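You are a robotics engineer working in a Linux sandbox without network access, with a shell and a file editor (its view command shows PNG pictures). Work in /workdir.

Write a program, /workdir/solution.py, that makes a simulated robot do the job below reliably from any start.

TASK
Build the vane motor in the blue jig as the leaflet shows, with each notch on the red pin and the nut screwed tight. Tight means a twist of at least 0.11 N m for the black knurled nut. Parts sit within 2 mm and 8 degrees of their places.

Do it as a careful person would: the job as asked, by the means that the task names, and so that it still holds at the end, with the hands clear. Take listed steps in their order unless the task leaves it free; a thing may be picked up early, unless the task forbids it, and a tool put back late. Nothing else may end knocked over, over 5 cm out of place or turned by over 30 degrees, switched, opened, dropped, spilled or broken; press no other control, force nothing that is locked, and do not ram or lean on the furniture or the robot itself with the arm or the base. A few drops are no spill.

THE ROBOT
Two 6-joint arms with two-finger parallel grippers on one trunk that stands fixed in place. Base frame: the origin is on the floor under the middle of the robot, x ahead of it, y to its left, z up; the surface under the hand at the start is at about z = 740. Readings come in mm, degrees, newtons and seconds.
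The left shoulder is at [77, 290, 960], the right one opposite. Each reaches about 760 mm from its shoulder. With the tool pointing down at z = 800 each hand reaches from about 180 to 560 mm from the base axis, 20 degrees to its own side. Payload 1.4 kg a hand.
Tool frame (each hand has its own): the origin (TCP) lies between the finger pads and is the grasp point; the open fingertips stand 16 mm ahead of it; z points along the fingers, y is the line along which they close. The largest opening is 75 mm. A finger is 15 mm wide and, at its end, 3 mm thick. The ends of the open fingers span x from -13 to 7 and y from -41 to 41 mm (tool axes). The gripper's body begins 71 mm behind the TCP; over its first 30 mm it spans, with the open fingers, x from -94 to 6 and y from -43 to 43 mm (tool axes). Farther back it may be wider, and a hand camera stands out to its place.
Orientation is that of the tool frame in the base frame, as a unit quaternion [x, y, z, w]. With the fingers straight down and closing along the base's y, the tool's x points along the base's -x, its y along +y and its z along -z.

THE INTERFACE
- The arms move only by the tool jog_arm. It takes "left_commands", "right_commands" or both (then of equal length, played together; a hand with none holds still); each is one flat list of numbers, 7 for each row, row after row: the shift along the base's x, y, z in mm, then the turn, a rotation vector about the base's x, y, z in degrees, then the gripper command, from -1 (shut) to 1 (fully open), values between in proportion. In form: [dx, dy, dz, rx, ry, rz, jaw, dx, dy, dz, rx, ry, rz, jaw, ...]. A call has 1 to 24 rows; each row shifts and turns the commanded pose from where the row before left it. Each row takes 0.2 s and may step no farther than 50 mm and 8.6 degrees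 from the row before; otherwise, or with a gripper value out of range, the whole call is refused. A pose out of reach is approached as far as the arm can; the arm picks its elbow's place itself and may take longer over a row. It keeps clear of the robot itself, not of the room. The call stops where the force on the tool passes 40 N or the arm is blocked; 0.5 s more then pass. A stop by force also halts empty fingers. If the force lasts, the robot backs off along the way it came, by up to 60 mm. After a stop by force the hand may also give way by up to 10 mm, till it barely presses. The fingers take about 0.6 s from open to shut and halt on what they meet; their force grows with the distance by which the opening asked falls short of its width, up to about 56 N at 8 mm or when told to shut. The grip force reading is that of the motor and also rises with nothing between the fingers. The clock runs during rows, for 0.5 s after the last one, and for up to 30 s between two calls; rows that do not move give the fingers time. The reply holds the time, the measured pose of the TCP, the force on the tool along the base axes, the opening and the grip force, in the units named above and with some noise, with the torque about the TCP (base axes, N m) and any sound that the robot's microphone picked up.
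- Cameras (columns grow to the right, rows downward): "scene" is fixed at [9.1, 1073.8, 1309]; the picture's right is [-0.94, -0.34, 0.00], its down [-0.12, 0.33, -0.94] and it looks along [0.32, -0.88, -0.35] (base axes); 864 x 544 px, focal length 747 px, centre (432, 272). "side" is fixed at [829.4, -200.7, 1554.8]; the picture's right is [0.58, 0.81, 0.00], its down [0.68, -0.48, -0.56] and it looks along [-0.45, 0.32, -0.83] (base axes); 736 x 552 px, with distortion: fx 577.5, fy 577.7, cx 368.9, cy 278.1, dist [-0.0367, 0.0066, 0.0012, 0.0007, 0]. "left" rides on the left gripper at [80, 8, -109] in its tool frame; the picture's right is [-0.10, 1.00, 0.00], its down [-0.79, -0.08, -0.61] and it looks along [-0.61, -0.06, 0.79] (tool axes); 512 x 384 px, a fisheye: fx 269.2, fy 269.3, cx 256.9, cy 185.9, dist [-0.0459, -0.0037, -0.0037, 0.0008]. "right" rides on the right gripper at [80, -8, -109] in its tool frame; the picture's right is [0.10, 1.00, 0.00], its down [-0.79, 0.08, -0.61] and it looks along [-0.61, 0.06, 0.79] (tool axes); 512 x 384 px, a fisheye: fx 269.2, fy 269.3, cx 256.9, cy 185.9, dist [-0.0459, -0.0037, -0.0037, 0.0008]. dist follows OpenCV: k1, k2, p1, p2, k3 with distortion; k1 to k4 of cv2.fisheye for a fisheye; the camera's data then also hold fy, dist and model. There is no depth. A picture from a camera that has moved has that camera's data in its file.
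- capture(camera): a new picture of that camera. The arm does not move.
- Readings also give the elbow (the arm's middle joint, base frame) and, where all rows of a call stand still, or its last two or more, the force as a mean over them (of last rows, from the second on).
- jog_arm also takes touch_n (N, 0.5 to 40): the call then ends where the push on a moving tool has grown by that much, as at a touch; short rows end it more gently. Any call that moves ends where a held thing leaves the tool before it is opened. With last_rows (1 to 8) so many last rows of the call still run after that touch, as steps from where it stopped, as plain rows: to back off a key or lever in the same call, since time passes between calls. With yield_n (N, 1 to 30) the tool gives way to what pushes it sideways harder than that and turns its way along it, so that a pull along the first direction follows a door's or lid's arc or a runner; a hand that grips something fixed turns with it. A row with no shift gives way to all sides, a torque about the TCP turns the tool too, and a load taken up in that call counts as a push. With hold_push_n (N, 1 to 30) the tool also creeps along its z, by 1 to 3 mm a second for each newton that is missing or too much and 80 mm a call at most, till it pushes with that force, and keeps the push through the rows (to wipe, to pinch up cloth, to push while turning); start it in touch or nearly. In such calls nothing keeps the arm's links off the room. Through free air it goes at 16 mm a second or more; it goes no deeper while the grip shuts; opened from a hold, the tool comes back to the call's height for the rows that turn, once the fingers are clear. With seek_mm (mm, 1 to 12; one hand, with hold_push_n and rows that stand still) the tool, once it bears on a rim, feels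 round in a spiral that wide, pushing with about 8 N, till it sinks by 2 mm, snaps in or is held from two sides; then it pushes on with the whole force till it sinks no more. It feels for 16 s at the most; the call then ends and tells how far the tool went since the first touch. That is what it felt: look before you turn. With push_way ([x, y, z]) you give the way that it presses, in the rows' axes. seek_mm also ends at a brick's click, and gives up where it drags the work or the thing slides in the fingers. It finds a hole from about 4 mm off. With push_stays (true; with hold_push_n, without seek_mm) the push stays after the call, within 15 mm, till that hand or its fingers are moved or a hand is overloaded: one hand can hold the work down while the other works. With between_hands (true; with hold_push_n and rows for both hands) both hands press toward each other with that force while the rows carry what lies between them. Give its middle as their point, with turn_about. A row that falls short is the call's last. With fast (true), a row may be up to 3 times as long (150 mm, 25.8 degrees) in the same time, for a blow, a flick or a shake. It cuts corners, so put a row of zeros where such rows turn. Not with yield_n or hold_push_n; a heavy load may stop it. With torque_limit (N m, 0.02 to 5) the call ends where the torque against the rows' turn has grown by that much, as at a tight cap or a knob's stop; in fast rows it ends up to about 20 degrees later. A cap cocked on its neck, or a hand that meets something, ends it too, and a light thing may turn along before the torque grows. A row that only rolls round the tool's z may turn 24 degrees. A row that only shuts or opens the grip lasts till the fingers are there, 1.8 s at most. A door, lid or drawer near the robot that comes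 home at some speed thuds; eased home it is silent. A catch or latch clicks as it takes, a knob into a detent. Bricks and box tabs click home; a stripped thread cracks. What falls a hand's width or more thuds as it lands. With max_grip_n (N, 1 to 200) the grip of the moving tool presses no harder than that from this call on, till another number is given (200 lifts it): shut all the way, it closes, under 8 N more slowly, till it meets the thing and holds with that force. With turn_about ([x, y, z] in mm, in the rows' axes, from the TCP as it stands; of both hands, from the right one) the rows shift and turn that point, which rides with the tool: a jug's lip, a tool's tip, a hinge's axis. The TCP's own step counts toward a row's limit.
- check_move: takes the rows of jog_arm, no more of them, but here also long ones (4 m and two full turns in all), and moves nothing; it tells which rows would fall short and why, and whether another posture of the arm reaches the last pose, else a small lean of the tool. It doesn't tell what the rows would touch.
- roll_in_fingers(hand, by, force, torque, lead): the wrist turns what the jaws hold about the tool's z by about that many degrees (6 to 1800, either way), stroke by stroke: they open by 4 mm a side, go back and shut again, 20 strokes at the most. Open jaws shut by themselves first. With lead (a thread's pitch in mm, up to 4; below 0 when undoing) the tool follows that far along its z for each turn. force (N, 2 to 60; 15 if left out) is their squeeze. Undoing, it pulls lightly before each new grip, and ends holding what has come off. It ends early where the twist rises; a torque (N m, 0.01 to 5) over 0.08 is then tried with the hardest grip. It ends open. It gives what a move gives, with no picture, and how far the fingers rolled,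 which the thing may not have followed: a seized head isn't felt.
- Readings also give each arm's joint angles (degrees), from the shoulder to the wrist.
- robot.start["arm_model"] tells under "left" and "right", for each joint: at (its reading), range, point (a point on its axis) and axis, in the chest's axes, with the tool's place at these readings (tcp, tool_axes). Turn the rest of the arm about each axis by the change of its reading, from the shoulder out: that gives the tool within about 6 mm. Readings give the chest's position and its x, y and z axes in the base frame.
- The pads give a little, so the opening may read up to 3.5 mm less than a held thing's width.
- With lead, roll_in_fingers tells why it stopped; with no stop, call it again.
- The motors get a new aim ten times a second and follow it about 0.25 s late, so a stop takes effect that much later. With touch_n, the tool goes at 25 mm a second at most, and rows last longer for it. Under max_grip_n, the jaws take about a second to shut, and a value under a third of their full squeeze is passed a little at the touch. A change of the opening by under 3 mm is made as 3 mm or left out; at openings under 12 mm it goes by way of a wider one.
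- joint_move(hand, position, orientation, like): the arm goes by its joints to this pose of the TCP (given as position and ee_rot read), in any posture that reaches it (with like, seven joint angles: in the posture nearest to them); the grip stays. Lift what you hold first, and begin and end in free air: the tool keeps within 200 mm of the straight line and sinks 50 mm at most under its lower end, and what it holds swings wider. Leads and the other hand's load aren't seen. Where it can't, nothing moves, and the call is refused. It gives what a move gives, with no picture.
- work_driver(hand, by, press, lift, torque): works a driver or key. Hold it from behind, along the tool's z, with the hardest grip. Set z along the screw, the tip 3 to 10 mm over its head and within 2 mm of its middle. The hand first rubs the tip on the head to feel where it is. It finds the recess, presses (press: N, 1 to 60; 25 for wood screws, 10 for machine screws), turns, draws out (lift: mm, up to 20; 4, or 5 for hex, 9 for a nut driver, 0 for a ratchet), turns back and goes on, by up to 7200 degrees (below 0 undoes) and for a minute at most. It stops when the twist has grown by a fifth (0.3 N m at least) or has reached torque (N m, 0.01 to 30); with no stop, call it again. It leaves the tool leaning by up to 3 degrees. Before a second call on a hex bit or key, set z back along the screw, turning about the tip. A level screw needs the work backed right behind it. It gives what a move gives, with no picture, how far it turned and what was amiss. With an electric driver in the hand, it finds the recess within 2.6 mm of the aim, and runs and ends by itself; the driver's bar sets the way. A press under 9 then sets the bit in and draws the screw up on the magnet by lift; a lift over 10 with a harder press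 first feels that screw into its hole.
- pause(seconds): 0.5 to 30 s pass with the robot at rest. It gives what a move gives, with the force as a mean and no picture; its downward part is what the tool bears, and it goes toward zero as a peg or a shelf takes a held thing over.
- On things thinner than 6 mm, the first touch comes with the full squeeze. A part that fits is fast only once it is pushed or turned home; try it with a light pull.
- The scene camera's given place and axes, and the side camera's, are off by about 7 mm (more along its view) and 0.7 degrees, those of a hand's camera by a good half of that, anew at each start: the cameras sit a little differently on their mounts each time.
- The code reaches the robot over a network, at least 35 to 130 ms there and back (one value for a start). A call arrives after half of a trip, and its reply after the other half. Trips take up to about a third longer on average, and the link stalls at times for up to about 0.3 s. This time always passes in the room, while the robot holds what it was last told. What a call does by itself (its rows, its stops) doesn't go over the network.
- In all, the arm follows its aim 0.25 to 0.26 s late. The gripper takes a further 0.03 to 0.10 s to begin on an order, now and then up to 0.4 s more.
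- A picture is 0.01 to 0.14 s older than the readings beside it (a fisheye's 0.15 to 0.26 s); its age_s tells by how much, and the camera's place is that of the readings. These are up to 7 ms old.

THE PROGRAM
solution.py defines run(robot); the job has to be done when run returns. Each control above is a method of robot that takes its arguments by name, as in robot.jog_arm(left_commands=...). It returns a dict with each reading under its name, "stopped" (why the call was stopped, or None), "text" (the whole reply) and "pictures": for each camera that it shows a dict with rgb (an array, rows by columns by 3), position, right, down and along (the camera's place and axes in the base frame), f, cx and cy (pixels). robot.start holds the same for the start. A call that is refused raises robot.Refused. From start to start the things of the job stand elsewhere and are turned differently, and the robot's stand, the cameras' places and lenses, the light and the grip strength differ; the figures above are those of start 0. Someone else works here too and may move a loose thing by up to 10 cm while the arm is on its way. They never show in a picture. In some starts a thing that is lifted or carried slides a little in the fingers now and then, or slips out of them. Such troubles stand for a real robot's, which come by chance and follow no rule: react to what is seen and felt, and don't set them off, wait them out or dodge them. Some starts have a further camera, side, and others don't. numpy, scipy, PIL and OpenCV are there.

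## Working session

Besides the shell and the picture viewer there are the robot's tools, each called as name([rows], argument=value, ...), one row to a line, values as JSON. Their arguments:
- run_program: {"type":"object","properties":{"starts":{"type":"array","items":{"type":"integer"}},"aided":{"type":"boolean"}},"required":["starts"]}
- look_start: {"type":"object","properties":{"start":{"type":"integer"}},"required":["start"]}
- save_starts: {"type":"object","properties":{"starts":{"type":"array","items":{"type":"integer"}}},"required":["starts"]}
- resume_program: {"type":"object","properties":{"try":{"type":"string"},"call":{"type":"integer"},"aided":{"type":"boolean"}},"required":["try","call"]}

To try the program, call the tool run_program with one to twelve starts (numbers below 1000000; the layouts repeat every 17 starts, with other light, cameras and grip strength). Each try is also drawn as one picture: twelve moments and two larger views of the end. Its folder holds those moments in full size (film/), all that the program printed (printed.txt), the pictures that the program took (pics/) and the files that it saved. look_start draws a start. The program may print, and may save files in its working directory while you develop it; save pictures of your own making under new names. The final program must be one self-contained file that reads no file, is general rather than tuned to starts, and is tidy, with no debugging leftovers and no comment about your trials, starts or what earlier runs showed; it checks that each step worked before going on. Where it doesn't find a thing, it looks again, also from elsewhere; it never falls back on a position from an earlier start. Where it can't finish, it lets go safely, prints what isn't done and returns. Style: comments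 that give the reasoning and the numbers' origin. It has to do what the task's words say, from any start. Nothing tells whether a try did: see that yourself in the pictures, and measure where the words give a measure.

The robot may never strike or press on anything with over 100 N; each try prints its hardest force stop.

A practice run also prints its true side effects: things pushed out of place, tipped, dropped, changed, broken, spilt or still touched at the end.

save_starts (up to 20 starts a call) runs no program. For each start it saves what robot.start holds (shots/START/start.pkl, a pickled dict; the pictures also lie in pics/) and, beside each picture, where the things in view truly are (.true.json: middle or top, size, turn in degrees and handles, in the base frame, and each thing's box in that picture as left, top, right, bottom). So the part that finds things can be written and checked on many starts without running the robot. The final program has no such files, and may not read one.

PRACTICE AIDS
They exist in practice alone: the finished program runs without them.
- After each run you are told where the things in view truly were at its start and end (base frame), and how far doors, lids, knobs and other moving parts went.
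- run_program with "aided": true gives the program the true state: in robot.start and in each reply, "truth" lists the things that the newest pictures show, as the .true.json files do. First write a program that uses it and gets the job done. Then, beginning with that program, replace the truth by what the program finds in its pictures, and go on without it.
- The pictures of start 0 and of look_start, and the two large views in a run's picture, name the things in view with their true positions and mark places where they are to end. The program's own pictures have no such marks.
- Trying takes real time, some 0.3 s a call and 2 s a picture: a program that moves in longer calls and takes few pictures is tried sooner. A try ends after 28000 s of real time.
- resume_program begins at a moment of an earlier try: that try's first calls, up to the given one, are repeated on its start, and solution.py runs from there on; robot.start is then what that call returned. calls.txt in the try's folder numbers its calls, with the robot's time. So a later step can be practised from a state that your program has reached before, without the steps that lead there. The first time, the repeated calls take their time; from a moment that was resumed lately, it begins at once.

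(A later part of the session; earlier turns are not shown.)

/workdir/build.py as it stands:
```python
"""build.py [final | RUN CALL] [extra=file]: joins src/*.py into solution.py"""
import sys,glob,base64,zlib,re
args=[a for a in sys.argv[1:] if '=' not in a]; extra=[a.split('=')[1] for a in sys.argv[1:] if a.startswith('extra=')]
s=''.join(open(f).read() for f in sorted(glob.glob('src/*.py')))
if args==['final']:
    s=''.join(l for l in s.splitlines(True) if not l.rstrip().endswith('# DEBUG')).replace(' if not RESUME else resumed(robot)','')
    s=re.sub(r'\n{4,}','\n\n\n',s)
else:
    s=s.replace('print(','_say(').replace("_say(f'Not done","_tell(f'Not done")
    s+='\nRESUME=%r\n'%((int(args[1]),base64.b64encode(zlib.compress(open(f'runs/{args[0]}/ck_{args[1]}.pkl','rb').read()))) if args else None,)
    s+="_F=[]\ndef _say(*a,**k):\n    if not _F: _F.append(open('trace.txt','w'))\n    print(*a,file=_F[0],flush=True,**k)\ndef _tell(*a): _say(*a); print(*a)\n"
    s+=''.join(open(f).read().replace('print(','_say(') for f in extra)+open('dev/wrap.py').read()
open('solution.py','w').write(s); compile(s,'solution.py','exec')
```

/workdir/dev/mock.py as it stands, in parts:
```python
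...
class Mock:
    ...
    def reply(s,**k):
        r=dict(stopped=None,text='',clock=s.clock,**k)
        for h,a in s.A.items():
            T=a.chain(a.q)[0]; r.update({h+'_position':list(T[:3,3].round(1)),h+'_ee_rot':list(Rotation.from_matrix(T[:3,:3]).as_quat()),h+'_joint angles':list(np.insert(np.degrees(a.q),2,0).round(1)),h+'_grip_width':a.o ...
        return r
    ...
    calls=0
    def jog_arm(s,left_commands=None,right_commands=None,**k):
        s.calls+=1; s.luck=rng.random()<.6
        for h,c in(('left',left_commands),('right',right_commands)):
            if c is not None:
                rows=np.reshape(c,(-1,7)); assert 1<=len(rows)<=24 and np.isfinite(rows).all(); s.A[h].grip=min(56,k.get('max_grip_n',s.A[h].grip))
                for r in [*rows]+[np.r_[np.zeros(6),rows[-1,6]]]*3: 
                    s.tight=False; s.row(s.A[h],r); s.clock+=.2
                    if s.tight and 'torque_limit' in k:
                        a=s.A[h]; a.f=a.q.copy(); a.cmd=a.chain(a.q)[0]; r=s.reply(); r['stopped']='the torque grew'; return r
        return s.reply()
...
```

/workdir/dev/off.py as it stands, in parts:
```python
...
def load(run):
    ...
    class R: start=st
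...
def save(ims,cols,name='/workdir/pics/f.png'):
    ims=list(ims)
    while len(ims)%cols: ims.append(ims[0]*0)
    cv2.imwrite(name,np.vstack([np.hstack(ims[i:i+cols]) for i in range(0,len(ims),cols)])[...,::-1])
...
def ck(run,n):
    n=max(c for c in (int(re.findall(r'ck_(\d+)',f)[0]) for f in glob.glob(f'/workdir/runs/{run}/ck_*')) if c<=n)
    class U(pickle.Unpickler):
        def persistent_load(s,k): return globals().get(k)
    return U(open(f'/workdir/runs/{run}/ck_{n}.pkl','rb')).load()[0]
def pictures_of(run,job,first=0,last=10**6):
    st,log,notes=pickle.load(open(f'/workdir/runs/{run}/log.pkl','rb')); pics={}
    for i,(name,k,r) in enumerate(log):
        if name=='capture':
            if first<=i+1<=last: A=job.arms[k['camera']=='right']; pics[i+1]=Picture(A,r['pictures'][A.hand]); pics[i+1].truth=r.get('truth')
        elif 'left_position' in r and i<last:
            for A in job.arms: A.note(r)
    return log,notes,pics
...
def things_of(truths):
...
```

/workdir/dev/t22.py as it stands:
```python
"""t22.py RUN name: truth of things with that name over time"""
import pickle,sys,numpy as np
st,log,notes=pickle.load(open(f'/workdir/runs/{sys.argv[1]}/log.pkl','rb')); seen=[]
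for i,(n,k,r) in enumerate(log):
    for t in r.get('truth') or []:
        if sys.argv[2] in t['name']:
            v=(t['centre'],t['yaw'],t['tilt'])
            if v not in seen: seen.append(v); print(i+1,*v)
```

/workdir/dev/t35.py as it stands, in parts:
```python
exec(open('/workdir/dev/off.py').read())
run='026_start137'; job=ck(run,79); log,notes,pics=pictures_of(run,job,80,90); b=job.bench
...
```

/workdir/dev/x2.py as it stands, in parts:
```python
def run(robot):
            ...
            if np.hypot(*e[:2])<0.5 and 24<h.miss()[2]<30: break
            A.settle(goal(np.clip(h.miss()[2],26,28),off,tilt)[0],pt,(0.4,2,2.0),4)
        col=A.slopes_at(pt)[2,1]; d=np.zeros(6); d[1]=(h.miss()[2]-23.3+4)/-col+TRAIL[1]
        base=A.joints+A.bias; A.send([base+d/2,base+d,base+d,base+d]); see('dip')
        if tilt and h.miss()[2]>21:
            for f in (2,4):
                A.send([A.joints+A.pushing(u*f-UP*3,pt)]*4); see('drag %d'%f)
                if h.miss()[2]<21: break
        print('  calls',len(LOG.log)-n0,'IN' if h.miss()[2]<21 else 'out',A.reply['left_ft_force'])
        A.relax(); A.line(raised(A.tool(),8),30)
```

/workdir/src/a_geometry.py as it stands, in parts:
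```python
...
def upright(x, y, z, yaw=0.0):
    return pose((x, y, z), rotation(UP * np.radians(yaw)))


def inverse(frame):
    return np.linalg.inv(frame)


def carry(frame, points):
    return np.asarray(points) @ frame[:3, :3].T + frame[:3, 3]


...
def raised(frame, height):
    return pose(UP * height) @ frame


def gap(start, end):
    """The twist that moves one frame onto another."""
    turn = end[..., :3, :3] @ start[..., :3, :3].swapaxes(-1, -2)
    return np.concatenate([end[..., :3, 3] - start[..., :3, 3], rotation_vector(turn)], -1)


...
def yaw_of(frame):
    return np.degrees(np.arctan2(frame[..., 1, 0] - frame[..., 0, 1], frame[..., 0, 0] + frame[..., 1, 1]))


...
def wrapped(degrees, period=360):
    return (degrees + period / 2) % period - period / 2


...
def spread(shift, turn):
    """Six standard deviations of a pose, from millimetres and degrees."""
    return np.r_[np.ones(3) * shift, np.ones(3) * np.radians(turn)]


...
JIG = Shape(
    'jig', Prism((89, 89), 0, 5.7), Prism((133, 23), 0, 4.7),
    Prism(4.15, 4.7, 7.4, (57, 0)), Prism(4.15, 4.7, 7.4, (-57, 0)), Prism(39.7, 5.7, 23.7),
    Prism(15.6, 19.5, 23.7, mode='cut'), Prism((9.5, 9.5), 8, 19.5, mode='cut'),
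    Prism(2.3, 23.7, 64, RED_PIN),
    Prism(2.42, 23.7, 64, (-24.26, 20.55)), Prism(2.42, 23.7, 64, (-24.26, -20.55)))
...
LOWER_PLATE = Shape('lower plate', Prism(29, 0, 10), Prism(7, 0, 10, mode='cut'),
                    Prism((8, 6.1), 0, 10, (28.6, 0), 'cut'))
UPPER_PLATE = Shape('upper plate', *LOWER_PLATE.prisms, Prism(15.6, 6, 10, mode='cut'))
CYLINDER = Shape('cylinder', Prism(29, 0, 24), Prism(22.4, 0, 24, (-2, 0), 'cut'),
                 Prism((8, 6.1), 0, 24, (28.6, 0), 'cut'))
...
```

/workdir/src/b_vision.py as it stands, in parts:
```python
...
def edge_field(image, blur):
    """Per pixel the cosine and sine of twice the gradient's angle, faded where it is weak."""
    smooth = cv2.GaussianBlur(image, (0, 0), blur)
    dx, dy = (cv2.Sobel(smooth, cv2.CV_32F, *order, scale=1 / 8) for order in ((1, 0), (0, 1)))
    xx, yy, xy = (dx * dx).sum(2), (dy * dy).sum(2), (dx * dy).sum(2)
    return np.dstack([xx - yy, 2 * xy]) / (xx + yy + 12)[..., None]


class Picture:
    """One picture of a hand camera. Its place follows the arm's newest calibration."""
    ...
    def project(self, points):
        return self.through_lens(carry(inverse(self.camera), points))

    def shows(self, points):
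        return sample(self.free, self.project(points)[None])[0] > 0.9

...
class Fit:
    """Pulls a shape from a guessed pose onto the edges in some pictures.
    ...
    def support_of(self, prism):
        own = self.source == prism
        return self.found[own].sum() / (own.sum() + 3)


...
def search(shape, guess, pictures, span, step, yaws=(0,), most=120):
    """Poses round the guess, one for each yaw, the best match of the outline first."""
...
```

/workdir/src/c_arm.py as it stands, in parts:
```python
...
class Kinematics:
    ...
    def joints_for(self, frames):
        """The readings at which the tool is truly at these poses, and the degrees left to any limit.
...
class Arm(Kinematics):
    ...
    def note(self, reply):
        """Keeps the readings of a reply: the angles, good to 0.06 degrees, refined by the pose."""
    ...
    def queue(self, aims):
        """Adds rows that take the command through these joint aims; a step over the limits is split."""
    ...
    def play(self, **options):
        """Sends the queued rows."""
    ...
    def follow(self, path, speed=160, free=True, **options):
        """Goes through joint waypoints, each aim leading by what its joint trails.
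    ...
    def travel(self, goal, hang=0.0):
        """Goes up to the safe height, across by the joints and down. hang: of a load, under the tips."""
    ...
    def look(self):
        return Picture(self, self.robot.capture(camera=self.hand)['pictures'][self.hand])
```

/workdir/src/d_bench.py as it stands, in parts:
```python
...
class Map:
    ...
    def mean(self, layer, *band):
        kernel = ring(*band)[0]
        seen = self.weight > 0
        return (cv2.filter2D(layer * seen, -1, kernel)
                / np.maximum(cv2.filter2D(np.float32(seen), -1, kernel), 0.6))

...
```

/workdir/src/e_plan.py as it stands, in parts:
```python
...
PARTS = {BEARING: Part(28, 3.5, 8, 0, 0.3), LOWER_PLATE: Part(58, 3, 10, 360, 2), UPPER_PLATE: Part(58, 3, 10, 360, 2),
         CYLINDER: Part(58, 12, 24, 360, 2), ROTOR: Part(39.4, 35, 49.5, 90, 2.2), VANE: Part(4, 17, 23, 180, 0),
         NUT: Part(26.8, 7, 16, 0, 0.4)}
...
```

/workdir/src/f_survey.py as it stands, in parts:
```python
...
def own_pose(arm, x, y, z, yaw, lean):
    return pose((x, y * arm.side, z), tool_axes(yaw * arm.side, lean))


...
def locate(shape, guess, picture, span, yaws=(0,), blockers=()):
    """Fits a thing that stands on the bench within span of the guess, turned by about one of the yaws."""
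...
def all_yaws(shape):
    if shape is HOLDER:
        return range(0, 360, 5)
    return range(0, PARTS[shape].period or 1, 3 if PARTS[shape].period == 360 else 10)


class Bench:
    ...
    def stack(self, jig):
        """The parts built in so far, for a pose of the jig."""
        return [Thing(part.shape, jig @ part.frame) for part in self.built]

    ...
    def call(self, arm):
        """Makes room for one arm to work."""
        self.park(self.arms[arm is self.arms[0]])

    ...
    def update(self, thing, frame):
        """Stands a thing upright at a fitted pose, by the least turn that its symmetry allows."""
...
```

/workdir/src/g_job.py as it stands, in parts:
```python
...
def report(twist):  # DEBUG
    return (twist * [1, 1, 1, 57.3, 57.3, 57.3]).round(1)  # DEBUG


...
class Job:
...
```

```bash
cd /workdir && cat > dev/t36.py <<'E'
exec(open('/workdir/dev/off.py').read())
run='026_start147'; job=ck(run,215); log,notes,pics=pictures_of(run,job,205,305); b=job.bench; J=b.calibration.jig; ims=[]
for c in (217,227,237,247,257,267,277,287,289,291,300):
    p=pics[c]; a=p.arm; best=None
    for dz in (0,-20,-40):
        for g in search(JIG,raised(J,dz),[p],50,2.5,(-6,-3,0,3,6))[:3]:
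            f=Fit(JIG,g,[p],spread(20,5),blockers=b.stack(g),reach=6)
            if best is None or f.support>best.support: best=f
    T=J@inverse(best.frame)@p.tool; q=a.joints_for(T)[0]
    print(c,round(best.support,2),best.count,report(gap(p.tool,T)),np.degrees(p.joints).round(1),np.degrees(q-p.joints).round(1),log[c-2][2]['left_ft_force'],p.lens['age_s'],round(log[c-2][2]['clock']-log[c-3][2].get('clock',log[c-4][2].get('clock',0)),1),len(log[c-2][1]['left_commands'])//7)
    ims.append(cv2.resize(p.rgb[:280].astype(np.uint8),None,fx=.9,fy=.9))
save(ims[:9],3)
E
python3 dev/t36.py
```

```text
217 0.78 291 [ 23.4 -11.   41.7  -2.7  -7.8  -0.3] [ 20.9  72.3  21.4  87.9  89.9 109.7] [ 0.3 -0.  -8.4  0.1  0.4 -0.1] [5.7, -2.6, -0.3] 0.199 3.9 11
227 0.76 280 [19.2 -9.1 36.4 -2.3 -6.6 -0.3] [ 21.2  72.5  20.3  89.1  90.2 109.7] [ 0.2 -2.7 -2.1 -2.3  0.4 -0. ] [4.0, -2.3, 0.2] 0.216 5.0 15
237 0.8 302 [13.9 -6.  22.4 -1.8 -4.2 -0.2] [ 21.2  68.9  25.1  85.5  90.3 110. ] [-0.   1.2 -6.8  1.  -0.1 -0.2] [5.5, -2.3, 0.3] 0.215 5.1 15
247 0.82 284 [ 22.5 -10.8  42.4  -2.7  -7.4  -0.4] [ 21.2  72.8  20.1  88.7  90.2 109.9] [ 0.2 -6.   3.7 -5.8  0.3 -0.2] [5.6, -2.0, -1.1] 0.208 5.0 15
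257 0.82 269 [14.5 -6.6 26.5 -1.7 -4.9 -0.2] [ 21.1  70.4  22.9  87.2  90.  110. ] [ 0.1  0.2 -6.   0.5  0.3 -0.1] [2.0, -0.5, -0.4] 0.226 5.1 15
267 0.85 178 [ 7.  -3.5 15.3 -1.1 -2.9 -0.4] [ 21.1  68.7  24.9  85.8  90.2 109.8] [ 0.1 -2.5  1.9 -2.5  0.1 -0.3] [5.1, -2.1, 0.3] 0.231 5.0 15
277 0.85 185 [ 4.6 -2.6 11.6 -0.5 -2.4 -0.2] [ 21.1  68.8  25.1  85.   90.1 109.7] [ 0.2 -2.9  3.4 -2.9  0.4 -0. ] [3.8, -1.8, 1.0] 0.222 5.0 15
287 0.89 266 [-3.1  1.7  4.6 -0.7 -1.4 -0. ] [ 21.2  67.1  27.4  83.4  89.9 110. ] [-0.1 -6.5 11.9 -7.  -0.1 -0.1] [4.0, -1.9, 0.6] 0.231 5.1 15
289 0.49 348 [-15.9  36.5   0.5   1.4   0.7  -2. ] [25.6 68.5 25.7 72.7 95.7 18.6] [ -2.6 -13.5  25.9 -11.5  -0.3  -4.7] [-5.6, 1.8, -2.3] 0.224 5.5 19
291 0.59 56 [ 47.1  49.2 -19.1   0.1   4.4  -2.6] [ 26.8  59.5  43.3  59.  100.5  23.8] [ -7.4  23.4 -40.1  21.   -5.   -8.9] [-10.3, 5.7, -2.8] 0.231 3.0 7
300 0.82 189 [-3.3  4.4 -2.  -1.3  0.4 -0.3] [ 21.2  66.7  29.5  82.7  90.  110.1] [-0.8 -3.7  7.9 -4.3 -1.4 -0.9] [0.1, -0.8, -1.1] 0.223 5.0 15
```

View /workdir/pics/f.png

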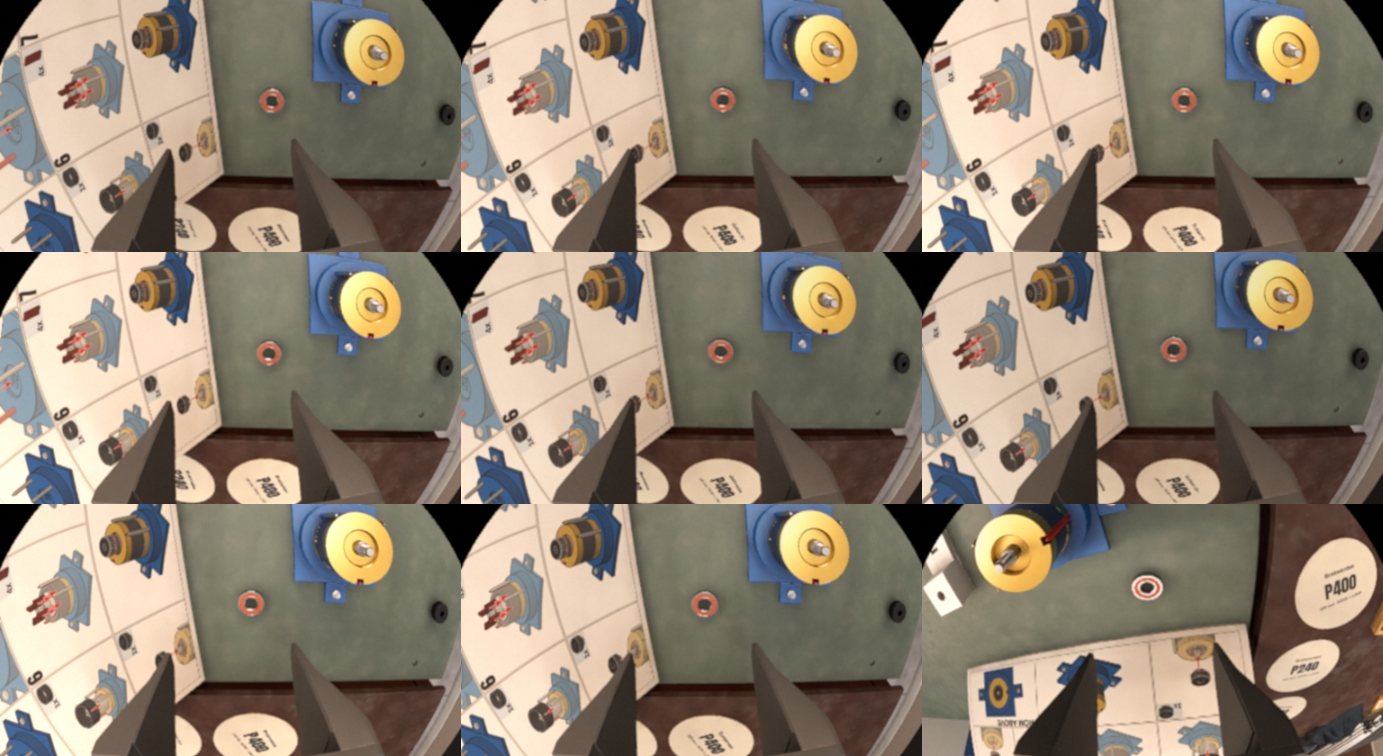

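```bash
cd /workdir && python3 - <<'E'
import pickle,numpy as np
np.set_printoptions(suppress=True,linewidth=200,precision=1)
st,log,notes=pickle.load(open('/workdir/runs/026_start147/log.pkl','rb'))
for n in notes:
    if n[0]=='follow' and n[1] in (216,226,236,286,299): print(n[1],np.degrees(n[3])+np.array(log[n[1]-1][2]['left_joint angles'])[[0,1,3,4,5,6]],np.degrees(n[3]),np.degrees(n[4]),np.degrees(n[5]))
E
cat > dev/x8.py <<'E'

def run(robot):
    job=Job(robot); a=job.arms[0]; job.bench.call(a)
    a.travel(own_pose(a,450,100,860,0,10))
    for elbow in (28,22,34,42):
        d=elbow-28
        q=np.radians([21,67.5-0.6*d,28+d,83.5-0.4*d,90,110])
        a.follow([np.radians([21,50,55,75,90,110])]); a.follow([q]); print('elbow',elbow)
        for k in range(7):
            p=a.look(); print(k,a.reply['clock'],np.degrees(a.joints).round(1),a.reply['left_position'],a.reply['left_ft_force'],np.round(p.lens['position'],1))
            if k<4: a.note(robot.pause(seconds=0.5))
            else: a.queue([a.aim]*3); a.play()
E
python3 build.py extra=dev/x8.py
```

```text
216 [ 20.7  69.8  24.1  86.2  89.9 109.8] [-0.2 -2.5  2.7 -1.7 -0.   0.1] [ 0.1 -0.2 -0.2 -0.  -0.  -0. ] [0.2 0.5 0.4 0.3 0.5 0.4]
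226 [ 21.   70.   23.4  86.5  89.9 110.2] [-0.2 -2.5  3.1 -2.6 -0.3  0.5] [ 0.1 -0.3 -0.2 -0.1  0.  -0. ] [0.2 0.4 0.3 0.2 0.5 0.4]
236 [ 21.   69.9  23.7  86.4  89.9 110.2] [-0.2  1.  -1.4  0.9 -0.4  0.2] [ 0.1 -0.2 -0.3  0.1  0.   0. ] [0.2 0.5 0.4 0.3 0.5 0.4]
286 [ 21.   68.1  27.4  83.9  89.9 110.2] [-0.2  1.  -0.   0.6 -0.   0.2] [ 0.  -0.1 -0.3  0.4 -0.1 -0.1] [0.2 0.5 0.5 0.3 0.6 0.5]
299 [ 21.   68.2  27.3  84.   89.8 110.2] [-0.2  1.5 -2.2  1.3 -0.2  0.1] [-0.  -0.1 -0.5  0.4 -0.1 -0.1] [0.2 0.5 0.3 0.2 0.6 0.5]
```

run_program(starts=[147], aided=true)

```text
start 147: the program ran to its end; ended at 62 s after 66 calls; force stops 0; side effects: none; picture: runs/027_start147/film.png
truly, at the start (base frame, mm): ball bearing middle [539.0, 68.0, 744.0], turned -131.0 degrees; bronze end plate middle [403.0, 97.0, 745.0], turned -92.0 degrees; ball bearing middle [510.0, -241.0, 744.0], turned 85.0 degrees; bronze end plate middle [496.0, 135.0, 745.0], turned 96.0 degrees; dark motor cylinder middle [311.0, -25.0, 752.0], turned -40.0 degrees; slotted rotor middle [351.0, -216.0, 778.0], turned 86.0 degrees; fibre vane middle [411.0, -136.0, 755.0], turned -92.0 degrees; fibre vane middle [377.0, -134.0, 755.0], turned -92.0 degrees; fibre vane middle [343.0, -133.0, 755.0], turned -92.0 degrees; fibre vane middle [309.0, -131.0, 755.0], turned -92.0 degrees; black knurled nut middle [297.0, 62.0, 748.0], turned -173.0 degrees; nylon parts holder middle [389.0, -135.0, 756.0], turned 88.0 degrees; fine P400 sanding disc middle [540.0, 273.0, 761.0], turned 115.0 degrees; blue tray middle [370.0, 472.0, 771.0], turned -90.0 degrees; leaflet middle [701.0, -42.0, 873.0], turned -89.0 degrees
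truly, at the end (base frame, mm): ball bearing middle [539.0, 68.0, 744.0], turned -131.0 degrees; bronze end plate middle [403.0, 97.0, 745.0], turned -92.0 degrees; ball bearing middle [510.0, -241.0, 744.0], turned 85.0 degrees; bronze end plate middle [496.0, 135.0, 745.0], turned 96.0 degrees; dark motor cylinder middle [311.0, -25.0, 752.0], turned -40.0 degrees; slotted rotor middle [351.0, -216.0, 778.0], turned 86.0 degrees; fibre vane middle [411.0, -136.0, 755.0], turned -92.0 degrees; fibre vane middle [377.0, -134.0, 755.0], turned -92.0 degrees; fibre vane middle [343.0, -133.0, 755.0], turned -92.0 degrees; fibre vane middle [309.0, -131.0, 755.0], turned -92.0 degrees; black knurled nut middle [297.0, 62.0, 748.0], turned -173.0 degrees; leaflet middle [701.0, -42.0, 873.0], turned -89.0 degrees; fine P400 sanding disc middle [540.0, 273.0, 761.0], turned 115.0 degrees; nylon parts holder middle [389.0, -135.0, 756.0], turned 88.0 degrees; medium P240 sanding disc middle [685.0, 269.0, 761.0], turned 95.0 degrees; yellow-taped bundle middle [135.0, -580.0, 758.0], turned -179.0 degrees
calls 66 cpu 1
```

```bash
cd /workdir && cat > dev/t37.py <<'E'
exec(open('/workdir/dev/off.py').read())
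run='027_start147'; job=ck('026_start147',34); log,notes,pics=pictures_of(run,job); b=job.bench; J=b.calibration.jig
L=[l for l in open(f'/workdir/runs/{run}/trace.txt') if not l.startswith('elbow')]
for (c,p),l in zip(pics.items(),L):
    a=p.arm; best=None
    for dz in (0,-20,-40,20):
        for g in search(JIG,raised(J,dz),[p],45,3,(0,))[:3]:
            f=Fit(JIG,g,[p],spread(20,5),reach=6)
            if best is None or f.support>best.support: best=f
    T=J@inverse(best.frame)@p.tool
    print(l.split('] [')[0].strip(),log[c-2][2]['left_position'],log[c-2][2]['left_ft_force'][0],round(best.support,2),report(gap(p.tool,T))[[0,1,2,4]])
E
python3 dev/t37.py
```

```text
0 12.3 [ 21.   69.1  25.5  84.5  90.1 110.1 [544.5, 70.2, 854.1] 7.4 0.96 [13.  -6.3 24.5 -4.5]
1 13.5 [ 21.   69.2  25.7  84.6  90.1 110.1 [543.2, 70.7, 852.7] 5.4 0.94 [-4.9  1.4 -1.1  0.1]
2 14.8 [ 21.   69.2  25.7  84.6  90.1 110.1 [543.1, 70.8, 852.7] 3.9 0.94 [-4.9  1.5 -1.   0.1]
3 16.1 [ 21.   69.2  25.7  84.6  90.1 110.1 [543.1, 70.9, 852.6] 4.1 0.94 [-5.   1.5 -1.   0.1]
4 17.3 [ 21.   69.1  25.8  84.6  90.1 110.1 [543.1, 70.9, 852.6] 5.0 0.94 [-4.8  1.5 -1.5  0.2]
5 18.7 [ 21.   69.1  25.8  84.6  90.1 110.1 [543.0, 71.0, 852.5] 4.0 0.94 [-4.7  1.6 -1.6  0.3]
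6 20.0 [ 21.   69.1  25.8  84.6  90.1 110.1 [543.0, 71.1, 852.5] 4.6 0.92 [-4.9  1.7 -1.5  0.2]
0 25.9 [ 21.   73.8  20.4  87.4  90.  110.1 [540.7, 71.6, 835.0] 4.9 0.95 [23.5 -9.9 41.8 -6.9]
1 27.1 [ 21.   73.1  20.4  86.7  90.  110.1 [544.8, 70.0, 841.2] 5.0 0.94 [12.8 -5.6 25.6 -4.9]
2 28.4 [ 21.   73.1  20.9  86.6  90.  110.1 [543.8, 70.4, 839.2] 5.0 0.93 [-9.3  4.3 -2.   0. ]
3 29.6 [ 21.   73.1  20.9  86.6  90.  110.1 [543.7, 70.4, 839.2] 4.7 0.95 [-9.2  4.4 -2.   0.1]
4 30.9 [ 21.   73.1  20.9  86.6  90.  110.1 [543.7, 70.5, 839.3] 5.1 0.94 [-9.3  4.4 -2.  -0. ]
5 32.2 [ 21.   73.   21.   86.6  90.  110.1 [543.7, 70.5, 839.3] 5.3 0.95 [-9.2  4.2 -1.8 -0. ]
6 33.6 [ 21.   73.   21.   86.6  90.  110.1 [543.7, 70.5, 839.3] 4.7 0.95 [-9.2  4.2 -2.   0. ]
0 39.3 [ 20.9  63.4  32.8  81.8  90.  110. [540.1, 72.4, 872.0] 1.5 0.94 [-2.2  0.8  0.6 -0.3]
1 40.6 [ 20.9  63.4  32.8  81.8  90.  110.1 [540.1, 72.4, 871.8] 2.2 0.95 [-1.9  0.8  0.5 -0.1]
2 41.8 [ 20.9  63.4  32.9  81.8  90.  110.1 [540.0, 72.5, 871.6] 2.4 0.95 [-1.5  0.5 -0.1  0.1]
3 43.1 [ 20.9  63.4  32.9  81.8  90.  110.1 [539.9, 72.5, 871.5] 1.6 0.93 [-2.7  1.1  1.5 -0.5]
4 44.4 [ 20.9  63.4  32.9  81.8  90.  110. [539.5, 72.7, 871.2] 0.9 0.93 [-2.3  1.1  1.1 -0.4]
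5 45.7 [ 20.9  63.4  32.9  81.8  90.  110. [539.4, 72.7, 871.0] 2.1 0.93 [-2.4  1.1  1.6 -0.5]
6 47.1 [ 20.9  63.4  32.9  81.8  90.  110. [539.3, 72.8, 870.8] 1.1 0.92 [-2.1  1.1  1.  -0.3]
0 52.5 [ 21.   58.9  42.   78.2  90.  110.2 [527.8, 76.4, 868.8] -2.4 0.93 [-1.   2.   1.2 -0.4]
1 53.8 [ 21.   58.9  42.   78.2  90.  110.2 [527.8, 76.4, 868.8] -2.4 0.94 [-1.1  2.   1.1 -0.4]
2 55.0 [ 21.   58.9  42.   78.2  90.  110.2 [527.8, 76.4, 868.7] -2.0 0.95 [-0.9  1.8  1.1 -0.3]
3 56.3 [ 21.   58.9  42.   78.2  90.  110.2 [527.8, 76.4, 868.7] -1.7 0.93 [-1.   1.9  1.3 -0.4]
4 57.5 [ 21.   58.9  42.   78.2  90.  110.2 [527.8, 76.4, 868.6] -1.5 0.93 [-1.   2.   1.2 -0.4]
5 58.9 [ 21.   59.   41.9  78.2  90.  110.2 [527.8, 76.4, 868.6] -1.9 0.94 [-1.2  2.   1.4 -0.5]
6 60.3 [ 21.   59.   41.9  78.2  90.  110.2 [527.8, 76.4, 868.5] -1.0 0.94 [-0.8  1.9  1.  -0.3]
```

```bash
cd /workdir && grep -A200 "== spanner" runs/026_start138/trace.txt | grep -v "   jig" | cut -c1-200 | sed 's/  */ /g' | awk 'NR<12 || NR>48' | head -60
```

```text
== spanner call 276 right (8, 1.6666666666666665) cost 0 sweep 200
 nut 93 0.63 7.3 hand [ 1. 0.8 9.6 0.2 -0.2 0.1] [(827.0, 119.0)]
 stroke 200 [ -0.4 -0.1 7. 0.5 0.6 159.9] [6.2, 3.9, 0.9] 0.07 25.7 35.7 None
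 nut 91 0.65 6.9 hand [-1.7 -0.2 4.3 0.1 0.3 -0.1] [(826.0, -80.0)]
 stroke 200 [ 1.2 0.7 -1.8 0.4 -0.4 160.1] [7.1, 3.7, 0.2] 0.04 25.3 35.9 None
 nut 93 0.55 6.3 hand [-2.2 1. 5.8 0.3 0.2 -0.2] [(825.0, 81.0)]
 stroke 200 [ 1. 1.7 4.4 -0.1 -0.4 160.2] [2.2, 2.6, -0.2] 0.05 25.7 36.3 None
 nut 93 0.59 5.3 hand [-2.9 0.1 5.5 0. 0.2 -0.1] [(825.0, -119.0)]
 stroke 200 [ 1.7 2.1 4.5 -0.3 -0.3 160.3] [7.1, 3.4, 0.0] 0.04 25.5 36.0 None
 nut 90 0.63 4.5 hand [-0.1 -0.4 4.3 0.2 -0.1 -0. ] [(824.0, 43.0)]
 stroke 200 [ 0.8 1.1 0. 0.1 -0.1 160.3] [0.3, 0.3, 0.8] 0.05 25.3 36.2 None
 stroke 200 [ -0.4 0. -6.3 0.2 0. 162.5] [6.0, 2.2, 0.0] 0.44 25.2 32.4 None
 nut 99 0.62 0.0 hand [-4.9 1.7 -6.2 0.9 0.8 -0.1] [(819.0, 115.0)]
 stroke 200 [ -1.1 -1.1 -3.7 0.3 0.7 162.4] [6.3, 3.6, 0.5] 0.4 25.2 33.1 None
!! the nut does not get tight
 nut 95 0.63 -0.3 hand [-1.6 1.1 -5.3 0.6 0.4 -0.1] [(819.0, 115.0)]
 stroke 200 [ -1.5 -0. -0.2 0.3 1. 162. ] [3.4, 2.4, 0.0] 0.37 25.2 33.2 None
 nut 92 0.59 -0.1 hand [-1. 1.7 -3.1 0.5 0.3 0.4] [(819.0, 115.0)]
 stroke 200 [ -0.5 -0. -1.2 0.1 1. 162.1] [0.3, 0.1, -1.4] 0.35 25.2 33.5 None
 nut 92 0.71 -0.1 hand [-2.9 0.9 -2.8 0.5 0.4 -0.1] [(819.0, 115.0)]
 stroke 200 [ 2. -18.5 1.9 0.1 -5.7 -154. ] [0.4, -1.5, -0.9] -0.03 0.0 27.7 stopped in row 22 (right hand): the held thing left the tool; the commanded pose is now th
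 nut 93 0.62 0.3 hand [-2.1 -0.8 2. -0.1 -0.2 -0.4] [(819.0, 119.0)]
 stroke 200 [ 0.7 0.8 2.4 -0. -0.1 162. ] [5.2, 4.6, 0.3] 0.34 25.2 34.0 None
 nut 93 0.61 -0.1 hand [-1.8 -1.7 1.8 -0.1 -0.1 -0.4] [(819.0, 115.0)]
 stroke 200 [ 0.7 -6.1 8.4 -1.1 -0.7 -0.4] [5.0, 3.6, 1.9] -0.06 0.7 0.1 None
!! the fingers shut without the nut
 nut 91 0.69 -0.3 hand [-0.4 -1.8 2.9 -0. -0. -0.1] [(819.0, 115.0)]
 stroke 200 [ -0.5 0.6 2.4 -0.2 -0.2 161.9] [-2.5, -0.7, -1.1] 0.33 25.2 33.4 None
 nut 94 0.71 -0.2 hand [-0. -0.1 1.3 -0.1 0.2 -0. ] [(819.0, 115.0)]
 stroke 200 [ 0.8 -4.1 8.2 -0.9 -0.1 -0.1] [-1.1, -0.8, 0.4] -0.03 0.7 0.0 None
!! the fingers shut without the nut
 nut 90 0.67 -0.3 hand [ 0.2 -0. -1.3 -0. -0. -0. ] [(819.0, 116.0)]
 stroke 200 [ 2.9 -18.7 2.6 -0.9 -5. -140.3] [-3.9, -2.2, -1.3] 0.0 0.0 40.1 stopped in row 20 (right hand): the held thing left the tool; the commanded pose is now th
 nut 93 0.61 -0.1 hand [-1.5 -0.9 1.6 0.1 -0.2 -0.6] [(819.0, 118.0)]
 stroke 200 [ 0.7 0.8 1.6 0.1 -0.1 162.2] [4.3, 2.9, -0.2] 0.4 25.2 33.8 None
 nut 93 0.67 -0.5 hand [-3.2 0.4 1.9 0.2 0.2 -0.3] [(819.0, 115.0)]
 stroke 200 [-0.9 -3.5 7.8 -0.7 -0. -0.3] [-1.2, -0.2, -0.6] 0.03 0.0 39.9 None
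!! the fingers shut without the nut
 nut 92 0.58 -0.1 hand [-1.6 0.3 -1.5 0.1 0.2 -0.1] [(819.0, 115.0)]
 stroke 200 [ -1.4 -0.1 1.4 0.2 0.5 162. ] [0.6, 0.8, -1.4] 0.37 25.2 33.5 None
 nut 92 0.64 -0.2 hand [ 1.4 -1.1 2.2 -0.3 -0.5 -0.3] [(819.0, 115.0)]
 stroke 200 [ -1.6 -2. 3.7 -0.1 0.3 -20.1] [2.1, 1.5, -0.1] -0.04 25.3 35.3 stopped in row 6 (right hand): the torque grew by the amount asked; the commanded pose is 
 nut 91 0.7 -0.2 hand [ 0.1 -1.3 2.3 0. -0.1 0. ] [(819.0, 116.0)]
 stroke 30 [ -0.9 -1.1 4.1 -0.1 0.4 -28.6] [4.7, 2.0, 2.8] 0.33 25.7 36.3 None
 nut 91 0.64 0.0 hand [ 0.5 -2.6 3.3 -0.3 -0.2 -0.2] [(819.0, 115.0)]
 stroke 200 [-18.6 4.1 4.6 -0.6 4. -60.7] [9.2, 3.7, 1.4] -0.05 0.0 0.1 stopped in row 11 (right hand): the held thing left the tool; the commanded pose is now th
 nut 92 0.61 -0.1 hand [-1.5 -2.9 3. -0.4 0. -0.3] [(819.0, 117.0)]
 stroke 200 [ -2.5 -3.6 5. -0.7 0.4 -14.6] [4.6, 2.6, 0.7] -0.11 24.8 35.6 stopped in row 5 (right hand): the torque grew by the amount asked; the commanded pose is 
 nut 92 0.65 -0.1 hand [-0.8 -2.5 2.5 -0.4 -0.3 -0.2] [(819.0, 116.0)]
 stroke 30 [ -2.5 -2.7 4.8 -0.4 0.3 -17.5] [-0.5, 0.3, -0.5] 0.1 25.0 36.4 stopped in row 22 (right hand): the torque grew by the amount asked; the commanded pose is
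 nut 92 0.65 -0.1 hand [-0.1 -2.2 2.8 -0.5 -0.4 0.1] [(819.0, 115.0)]
```

```bash
cd /workdir && grep -A34 "== cylinder call 142" runs/026_start143/trace.txt | grep -v "   jig" | cut -c1-170 | sed 's/  */ /g'; grep -A16 "== cylinder call 207" runs/026_start143/trace.txt | grep -v "   jig" | cut -c1-170 | sed 's/  */ /g'; python3 dev/t22.py 026_start143 cylinder | awk 'NR<14'
```

```text
== cylinder call 142 left (0, 1.0) cost 0.1 at [302. 27.] to [460. 100. 774.] yaws [-31, 72]
 check bearing 221 0.92 [ 0.6 -0.5 0.6 -0. -0. 0. ] z 740.2
 check cylinder 287 0.55 [-1.4 2. 2.7 0. 0.2 40. ] z 742.7
 check cylinder 303 0.59 [-2.5 -0.3 -0.2 -0.2 0.2 -2.9] z 742.5
 at [-1.4 0.3 0.1] [0.1 0.3 0.3]
 gripped 57.1 50.5
 held 262 0.49 [ 0.8 -0.1 -0.1 0.3 -0.1 -0.1] total [-0.7 -0.1 0.1 0.5 -0.3 0.3] anew
 held 262 0.51 [ 0.8 -0.1 -0.1 0.4 -0.5 -0.1] total [-0.8 -0.1 0.1 0.6 -0.7 0.3] 
 held 260 0.48 [ 0.8 -0.1 -0.1 0.5 -0.5 -0.2] total [-0.8 -0.1 0.1 0.7 -0.8 0.2] 
 over 33 [ 0.3 -0.4 39.1 0.3 0.1 -0.2] [0. 0.] 
 peck [-0.8 1.2 32.2 1. 0.3 -0.2] [-1.7, 0.3, 2.2]
 held 264 0.52 [ 0.3 -0.1 -0.3 0.4 -2.1 -0.2] total [-1.2 -0.1 -0.1 0.6 -2.3 0.1] 
 over 33 [-1. 0.8 32.5 0. -1.4 0.1] [0.25 0. ] 
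 peck [ 0.2 1. 31.9 -0.1 -1.8 -0.1] [-2.7, 1.0, 1.1]
 lower [-3.3 0.3 26.2 -0.1 0.9 -0.4] [1.8, -1.2, 3.5]
 lower [-3.5 0.5 25.6 -0.1 1.1 -0.2] [2.9, -0.6, 6.7]
 held 261 0.35 [-0.8 -0.1 -0.9 0.1 -2.5 -0. ] total [-2.3 -0.1 -0.6 0.3 -2.7 0.3] 
 over 25.6 [-3.7 0.7 26.1 1. 3. -0.7] [0. 0.] askew 
 held 260 0.42 [-2.7 -0. -1.7 -0.5 -0.5 0.1] total [-4.3 -0. -1.5 -0.3 -0.7 0.5] anew
 over 25.6 [ 0.1 1.2 29.7 0.7 0.6 0.3] [0. 0.] 
 peck [-2. -1.5 28.6 0.2 1.2 -0.1] [-2.6, 1.0, 2.6]
 held 261 0.41 [-2.6 -0.2 -1.8 -0.3 -0.2 0.1] total [-4.1 -0.2 -1.6 -0.1 -0.4 0.5] anew
 over 25.6 [-2.3 -1.7 28.9 0.1 1.3 -0.1] [0. 0.] 
 peck [-3.1 0.5 25.4 0.9 1.5 -0. ] [-3.7, 1.3, 1.2]
 held 264 0.4 [-2.5 -0.4 -1.9 0.3 -0.1 -0.2] total [-4.1 -0.4 -1.6 0.5 -0.4 0.2] anew
 over 25.6 [-3.4 0.5 25.2 1.1 1.6 -0.2] [0. 0.] 
 peck [-2.7 0.5 25.2 1. 1.5 0.1] [-3.7, 0.6, 0.4]
 held 264 0.41 [-2.5 -0.5 -1.8 0.9 0.1 -0.4] total [-4. -0.5 -1.6 1. -0.2 -0.1] anew
== cylinder call 207 left (0, 1.0) cost 0.1 at [330. -10.] to [460. 100. 774.] yaws [-162, -90]
 check holder 189 0.88 [ 0.9 -1. 1.8 -0.2 -0.1 -0.2] z 743.3
 check bearing 208 0.93 [-0.3 -0.1 -0.5 0.1 0.2 0. ] z 739.7
 check cylinder 282 0.64 [ 1.6 1.1 -5.5 -0.2 -0.2 65.7] z 742.0
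 check cylinder 313 0.6 [ 0.5 1.3 1. 0. 0.4 10. ] z 743.0
 at [1.8 1.6 0.4] [-0.4 -0.3 0.1]
 gripped 57.1 50.0
 held 294 0.51 [-1. 0.2 -0.8 2.9 -1.4 -1.7] total [ 1.4 0.2 -0.2 3. -0.9 -1.7] anew
 held 273 0.65 [ 0.7 1.2 0.1 -1.9 0.9 0.3] total [ 2.1 1.4 -0. 1.2 -0. -1.5] anew
 held 276 0.6 [ 0.2 0.2 -0.2 -0.7 0.1 0.3] total [ 2.3 1.6 -0.3 0.5 0.1 -1.2] 
 over 33 [-0. 0.3 38.8 -1.1 0. -0. ] [0. 0.] 
 peck [-0.8 -0.8 33.6 -1.1 -0.1 -0. ] [1.1, -1.1, 2.7]
 held 276 0.6 [ 0.5 0.2 -0.1 -0.9 1.5 -0.4] total [ 2.6 1.7 -0.2 0.3 1.5 -1.9] 
 over 33 [-0.3 -1.3 33.6 -1.3 -1.6 0.6] [0. 0.25] askew 
1 [273.0, 35.0, 752.0] -19.0 0
134 [288.0, 30.0, 752.0] -18.0 0
148 [288.0, 31.0, 752.0] -18.0 0
150 [446.0, 99.0, 853.0] 47.0 0
152 [450.0, 99.0, 826.0] 48.0 0
154 [449.0, 98.0, 819.0] 47.0 1
156 [449.0, 100.0, 819.0] 47.0 3
158 [450.0, 97.0, 813.0] 43.0 15
160 [449.0, 101.0, 816.0] 44.0 18
162 [452.0, 98.0, 816.0] 43.0 17
164 [450.0, 97.0, 812.0] 43.0 16
166 [449.0, 97.0, 812.0] 44.0 17
178 [449.0, 97.0, 813.0] 44.0 17
```

```bash
cd /workdir && for r in runs/02[56]*; do echo -n "${r#runs/}: "; grep "   stroke" $r/trace.txt | sed 's/.*stroke \([0-9]*\) .*\] \(-\?[0-9.]*\) \([0-9.]*\) \([0-9.]*\) \(.*\)/\2\5/; s/None//; s/stopped.*torque.*/S/; s/stopped.*/X/' | head -24 | tr '\n' ' '; echo; done; grep "cylinder" runs/026_start143/trace.txt | head -8 | cut -c1-150 | sed 's/np.float64//g'; cat > dev/t38.py <<'E'
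exec(open('/workdir/dev/off.py').read())
run='026_start143'; job=ck(run,142); log,notes,pics=pictures_of(run,job,126,215); ims=[]
for c in (128,130,144,146,149,151,209,211):
    c=min(k for k in pics if k>=c); p=pics[c]; t=[t for t in p.truth if 'cylinder' in t['name']][0]; g=upright(t['centre'][0]+10,t['centre'][1],t['centre'][2]-12,t['yaw']+180)
    f=locate(CYLINDER,g,p,20); u=p.project(carry(f.frame,[[0,0,15]]))[0].astype(int); x0=int(np.clip(u[0]-75,0,362)); y0=int(np.clip(u[1]-70,0,244))
    print(c,t['yaw'],f.support,f.frame[:3,3]); ims.append(cv2.resize(((p.rgb[y0:y0+140,x0:x0+150]/255)**.6*255).astype(np.uint8),None,fx=2.6,fy=2.6,interpolation=cv2.INTER_CUBIC))
save(ims,4)
E
python3 dev/t38.py
```

```text
025_start119: 0.04 0.06 0.02 0.05 0.06 0.06 0.05 0.02 0.06 0.05 0.36 -0.06S 0.17S 
025_start122: 0.07 0.09 0.03 0.1 0.07 0.09 0.04 0.07 0.05 0.07 -0.03X -0.04S 0.24 -0.04S 0.26 -0.04S 0.08S 
025_start124: 0.08 0.08 0.04 0.06 0.06 0.02 0.03 0.07 0.05 0.04 0.1 -0.01S 0.4 0.08 0.13 0.09 0.08 -0.08S 0.43 0.07 -0.04S 0.11S 
025_start129: 0.01 0.07 0.01 0.03 0.0 0.04 0.06 0.08 0.03 0.07 0.04 0.05 0.08 0.05 0.14 -0.07S 0.16S 
026_start137: 
026_start138: 0.07 0.04 0.05 0.04 0.05 0.05 0.04 0.06 0.08 0.07 0.36 0.4 0.43 0.36 0.38 0.36 0.36 0.42 0.38 0.4 0.39 0.38 0.36 0.44 
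026_start140: 
026_start143: 0.07 0.05 0.06 0.04 0.04 0.08 0.1 0.05 0.08 0.06 0.38 -0.09S 0.07S 
026_start147: 0.09 0.1 0.09 0.06 0.07 0.08 0.09 0.06 0.08 0.05 -0.03S 0.04S 
026_start149: 0.07 0.04 0.07 0.06 0.07 0.07 0.06 0.07 0.05 0.05 0.13 -0.03S 0.19S 
    cylinder [283.   35.5] 0.69 [((0.98), 161), ((0.98), 162)] 1.18
    cylinder [559. -92.] 0.26 [((0.58), -147), ((0.5), -54)] 0.3
    cylinder [ 619. -146.] 0.22 [((0.43), 1), ((0.45), -18)] 0.16
   check cylinder 78 0.94 [-0.6  0.2  1.5  0.  -0.   0.1] z 741.5
== cylinder call 126 left (0, 1.0) cost 0.1 at [282.  35.] to [460. 100. 774.] yaws [-19, -90]
   check cylinder 288 0.91 [ 0.  -0.8  0.9 -0.3  0.2 -0.2] z 742.3
   check cylinder 311 0.9 [ 0.  -0.4  0.6 -0.1  0.   0. ] z 743.0
    cylinder [299.5  29.5] 0.71 [((0.62), -13), ((0.44), -38)] 0.74
128 -19.0 0.9047619047619048 [282.27  33.92 742.17]
130 -19.0 0.8984126984126984 [282.23  33.53 742.94]
144 -18.0 0.8595890410958904 [297.61  28.88 742.2 ]
146 -18.0 0.9278996865203761 [298.54  29.04 742.47]
149 -18.0 0.7935943060498221 [297.54  29.04 742.92]
151 47.0 0.8678571428571429 [457.51  99.04 841.49]Traceback (most recent call last):
  File "/workdir/dev/t38.py", line 4, in <module>
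    c=min(k for k in pics if k>=c); p=pics[c]; t=[t for t in p.truth if 'cylinder' in t['name']][0]; g=upright(t['centre'][0]+10,t['centre'][1],t['centre'][2]-12,t['yaw']+180)
                                                 ~~~~~~~~~~~~~~~~~~~~~~~~~~~~~~~~~~~~~~~~~~~~~~~^^^
IndexError: list index out of range
```

View /workdir/pics/f.png

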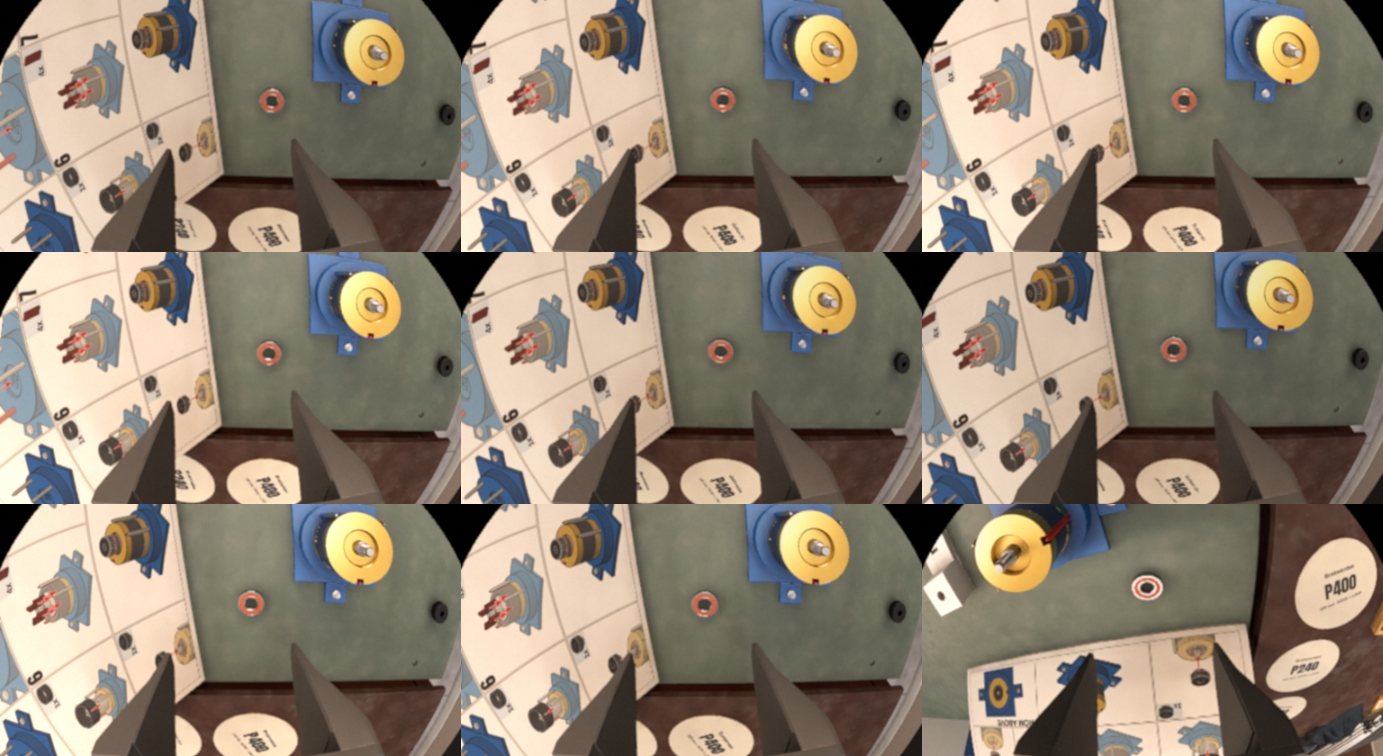

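```bash
cd /workdir && cat > dev/t39.py <<'E'
"""collects (picture, shape, reference frame) of things on the bench"""
exec(open('/workdir/dev/off.py').read())
out=[]; rng=np.random.default_rng(0)
for run in sorted(r.split('/')[-1] for r in glob.glob('/workdir/runs/02[56]_*')):
    job=ck(run,34 if 0 else 50); log,notes,pics=pictures_of(run,job,8,230); n=0; per={}
    for c,p in pics.items():
        for t in things_of([[t for t in p.truth or [] if t['centre'][2]<780 and t['tilt']%180==0 and not (t['centre'][2]>760 and 'rotor' not in t['name'])]]):
            if t.shape not in (CYLINDER,LOWER_PLATE,UPPER_PLATE): continue
            d=np.linalg.norm(p.camera[:3,3]-t.frame[:3,3]); k=(t.shape.name,d<200,d<260)
            if d>330 or p.shows(carry(t.frame,t.shape.points)).mean()<.8 or per.get(k,0)>1 or p.arm.opening<60 and 0: continue
            f=locate(t.shape,t.frame,p,25)
            if f.support>.6 and abs(wrapped(yaw_of(f.frame)-yaw_of(t.frame)))<7:
                per[k]=per.get(k,0)+1; out.append((run,c,t.shape.name,f.frame,f.support,d,{k:v for k,v in p.__dict__.items() if k not in('arm','truth','fingers','lens')},p.lens)); n+=1
    print(run,n)
for o in out: o[6]['rgb']=o[6]['rgb'].astype(np.uint8); del o[6]['edges']; o[6]['free']=o[6]['free'].astype(np.uint8); o[7].pop('rgb',0)
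pickle.dump(out,open('/workdir/dev/notched.pkl','wb'))
E
python3 dev/t39.py; cat > dev/t40.py <<'E'
exec(open('/workdir/dev/off.py').read())
rng=np.random.default_rng(int(sys.argv[1]) if len(sys.argv)>1 else 0); R={}; t0=time.time()
for run,c,name,ref,sup,d,P,lens in pickle.load(open('/workdir/dev/notched.pkl','rb')):
    p=Picture.__new__(Picture); p.__dict__.update(P); p.lens=lens; p.rgb=p.rgb.astype(np.float32); p.free=p.free.astype(np.float32); p.edges=edge_field(p.rgb,.9)
    sh={s.name:s for s in PARTS}[name]; g=upright(*(ref[:2,3]+rng.uniform(-8,8,2)),ref[2,3]+rng.normal()*2,rng.uniform(0,360))
    f=locate(sh,g,p,14,all_yaws(sh)); e=abs(wrapped(yaw_of(f.frame)-yaw_of(ref))); R.setdefault((name,int(d>200)+int(d>260)),[]).append((e,f.support,f.support_of(2),sup))
    if e>5: print(run,c,name,round(d),'err',round(e),'sup',round(f.support,2),round(sup,2),'notch',round(f.support_of(2),2),(f.source==2).sum())
for k,v in sorted(R.items()):
    v=np.array(v); g=v[v[:,0]<=5]; print(k,len(v),'bad',(v[:,0]>5).sum(),'good: sup',np.percentile(g[:,1],[0,10,50]),'notch',np.percentile(g[:,2],[0,10,50]))
print(time.time()-t0)
E
python3 dev/t40.py | tail -32
```

```text
Traceback (most recent call last):
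  File "/workdir/dev/t39.py", line 7, in <module>
    for t in things_of([[t for t in p.truth or [] if t['centre'][2]<780 and t['tilt']%180==0 and not (t['centre'][2]>760 and 'rotor' not in t['name'])]]):
                                                                            ~^^^^^^^^
KeyError: 'tilt'
Traceback (most recent call last):
  File "/workdir/dev/t40.py", line 3, in <module>
    for run,c,name,ref,sup,d,P,lens in pickle.load(open('/workdir/dev/notched.pkl','rb')):
                                                   ~~~~^^^^^^^^^^^^^^^^^^^^^^^^^^^^^^^^^
FileNotFoundError: [Errno 2] No such file or directory: '/workdir/dev/notched.pkl'
```

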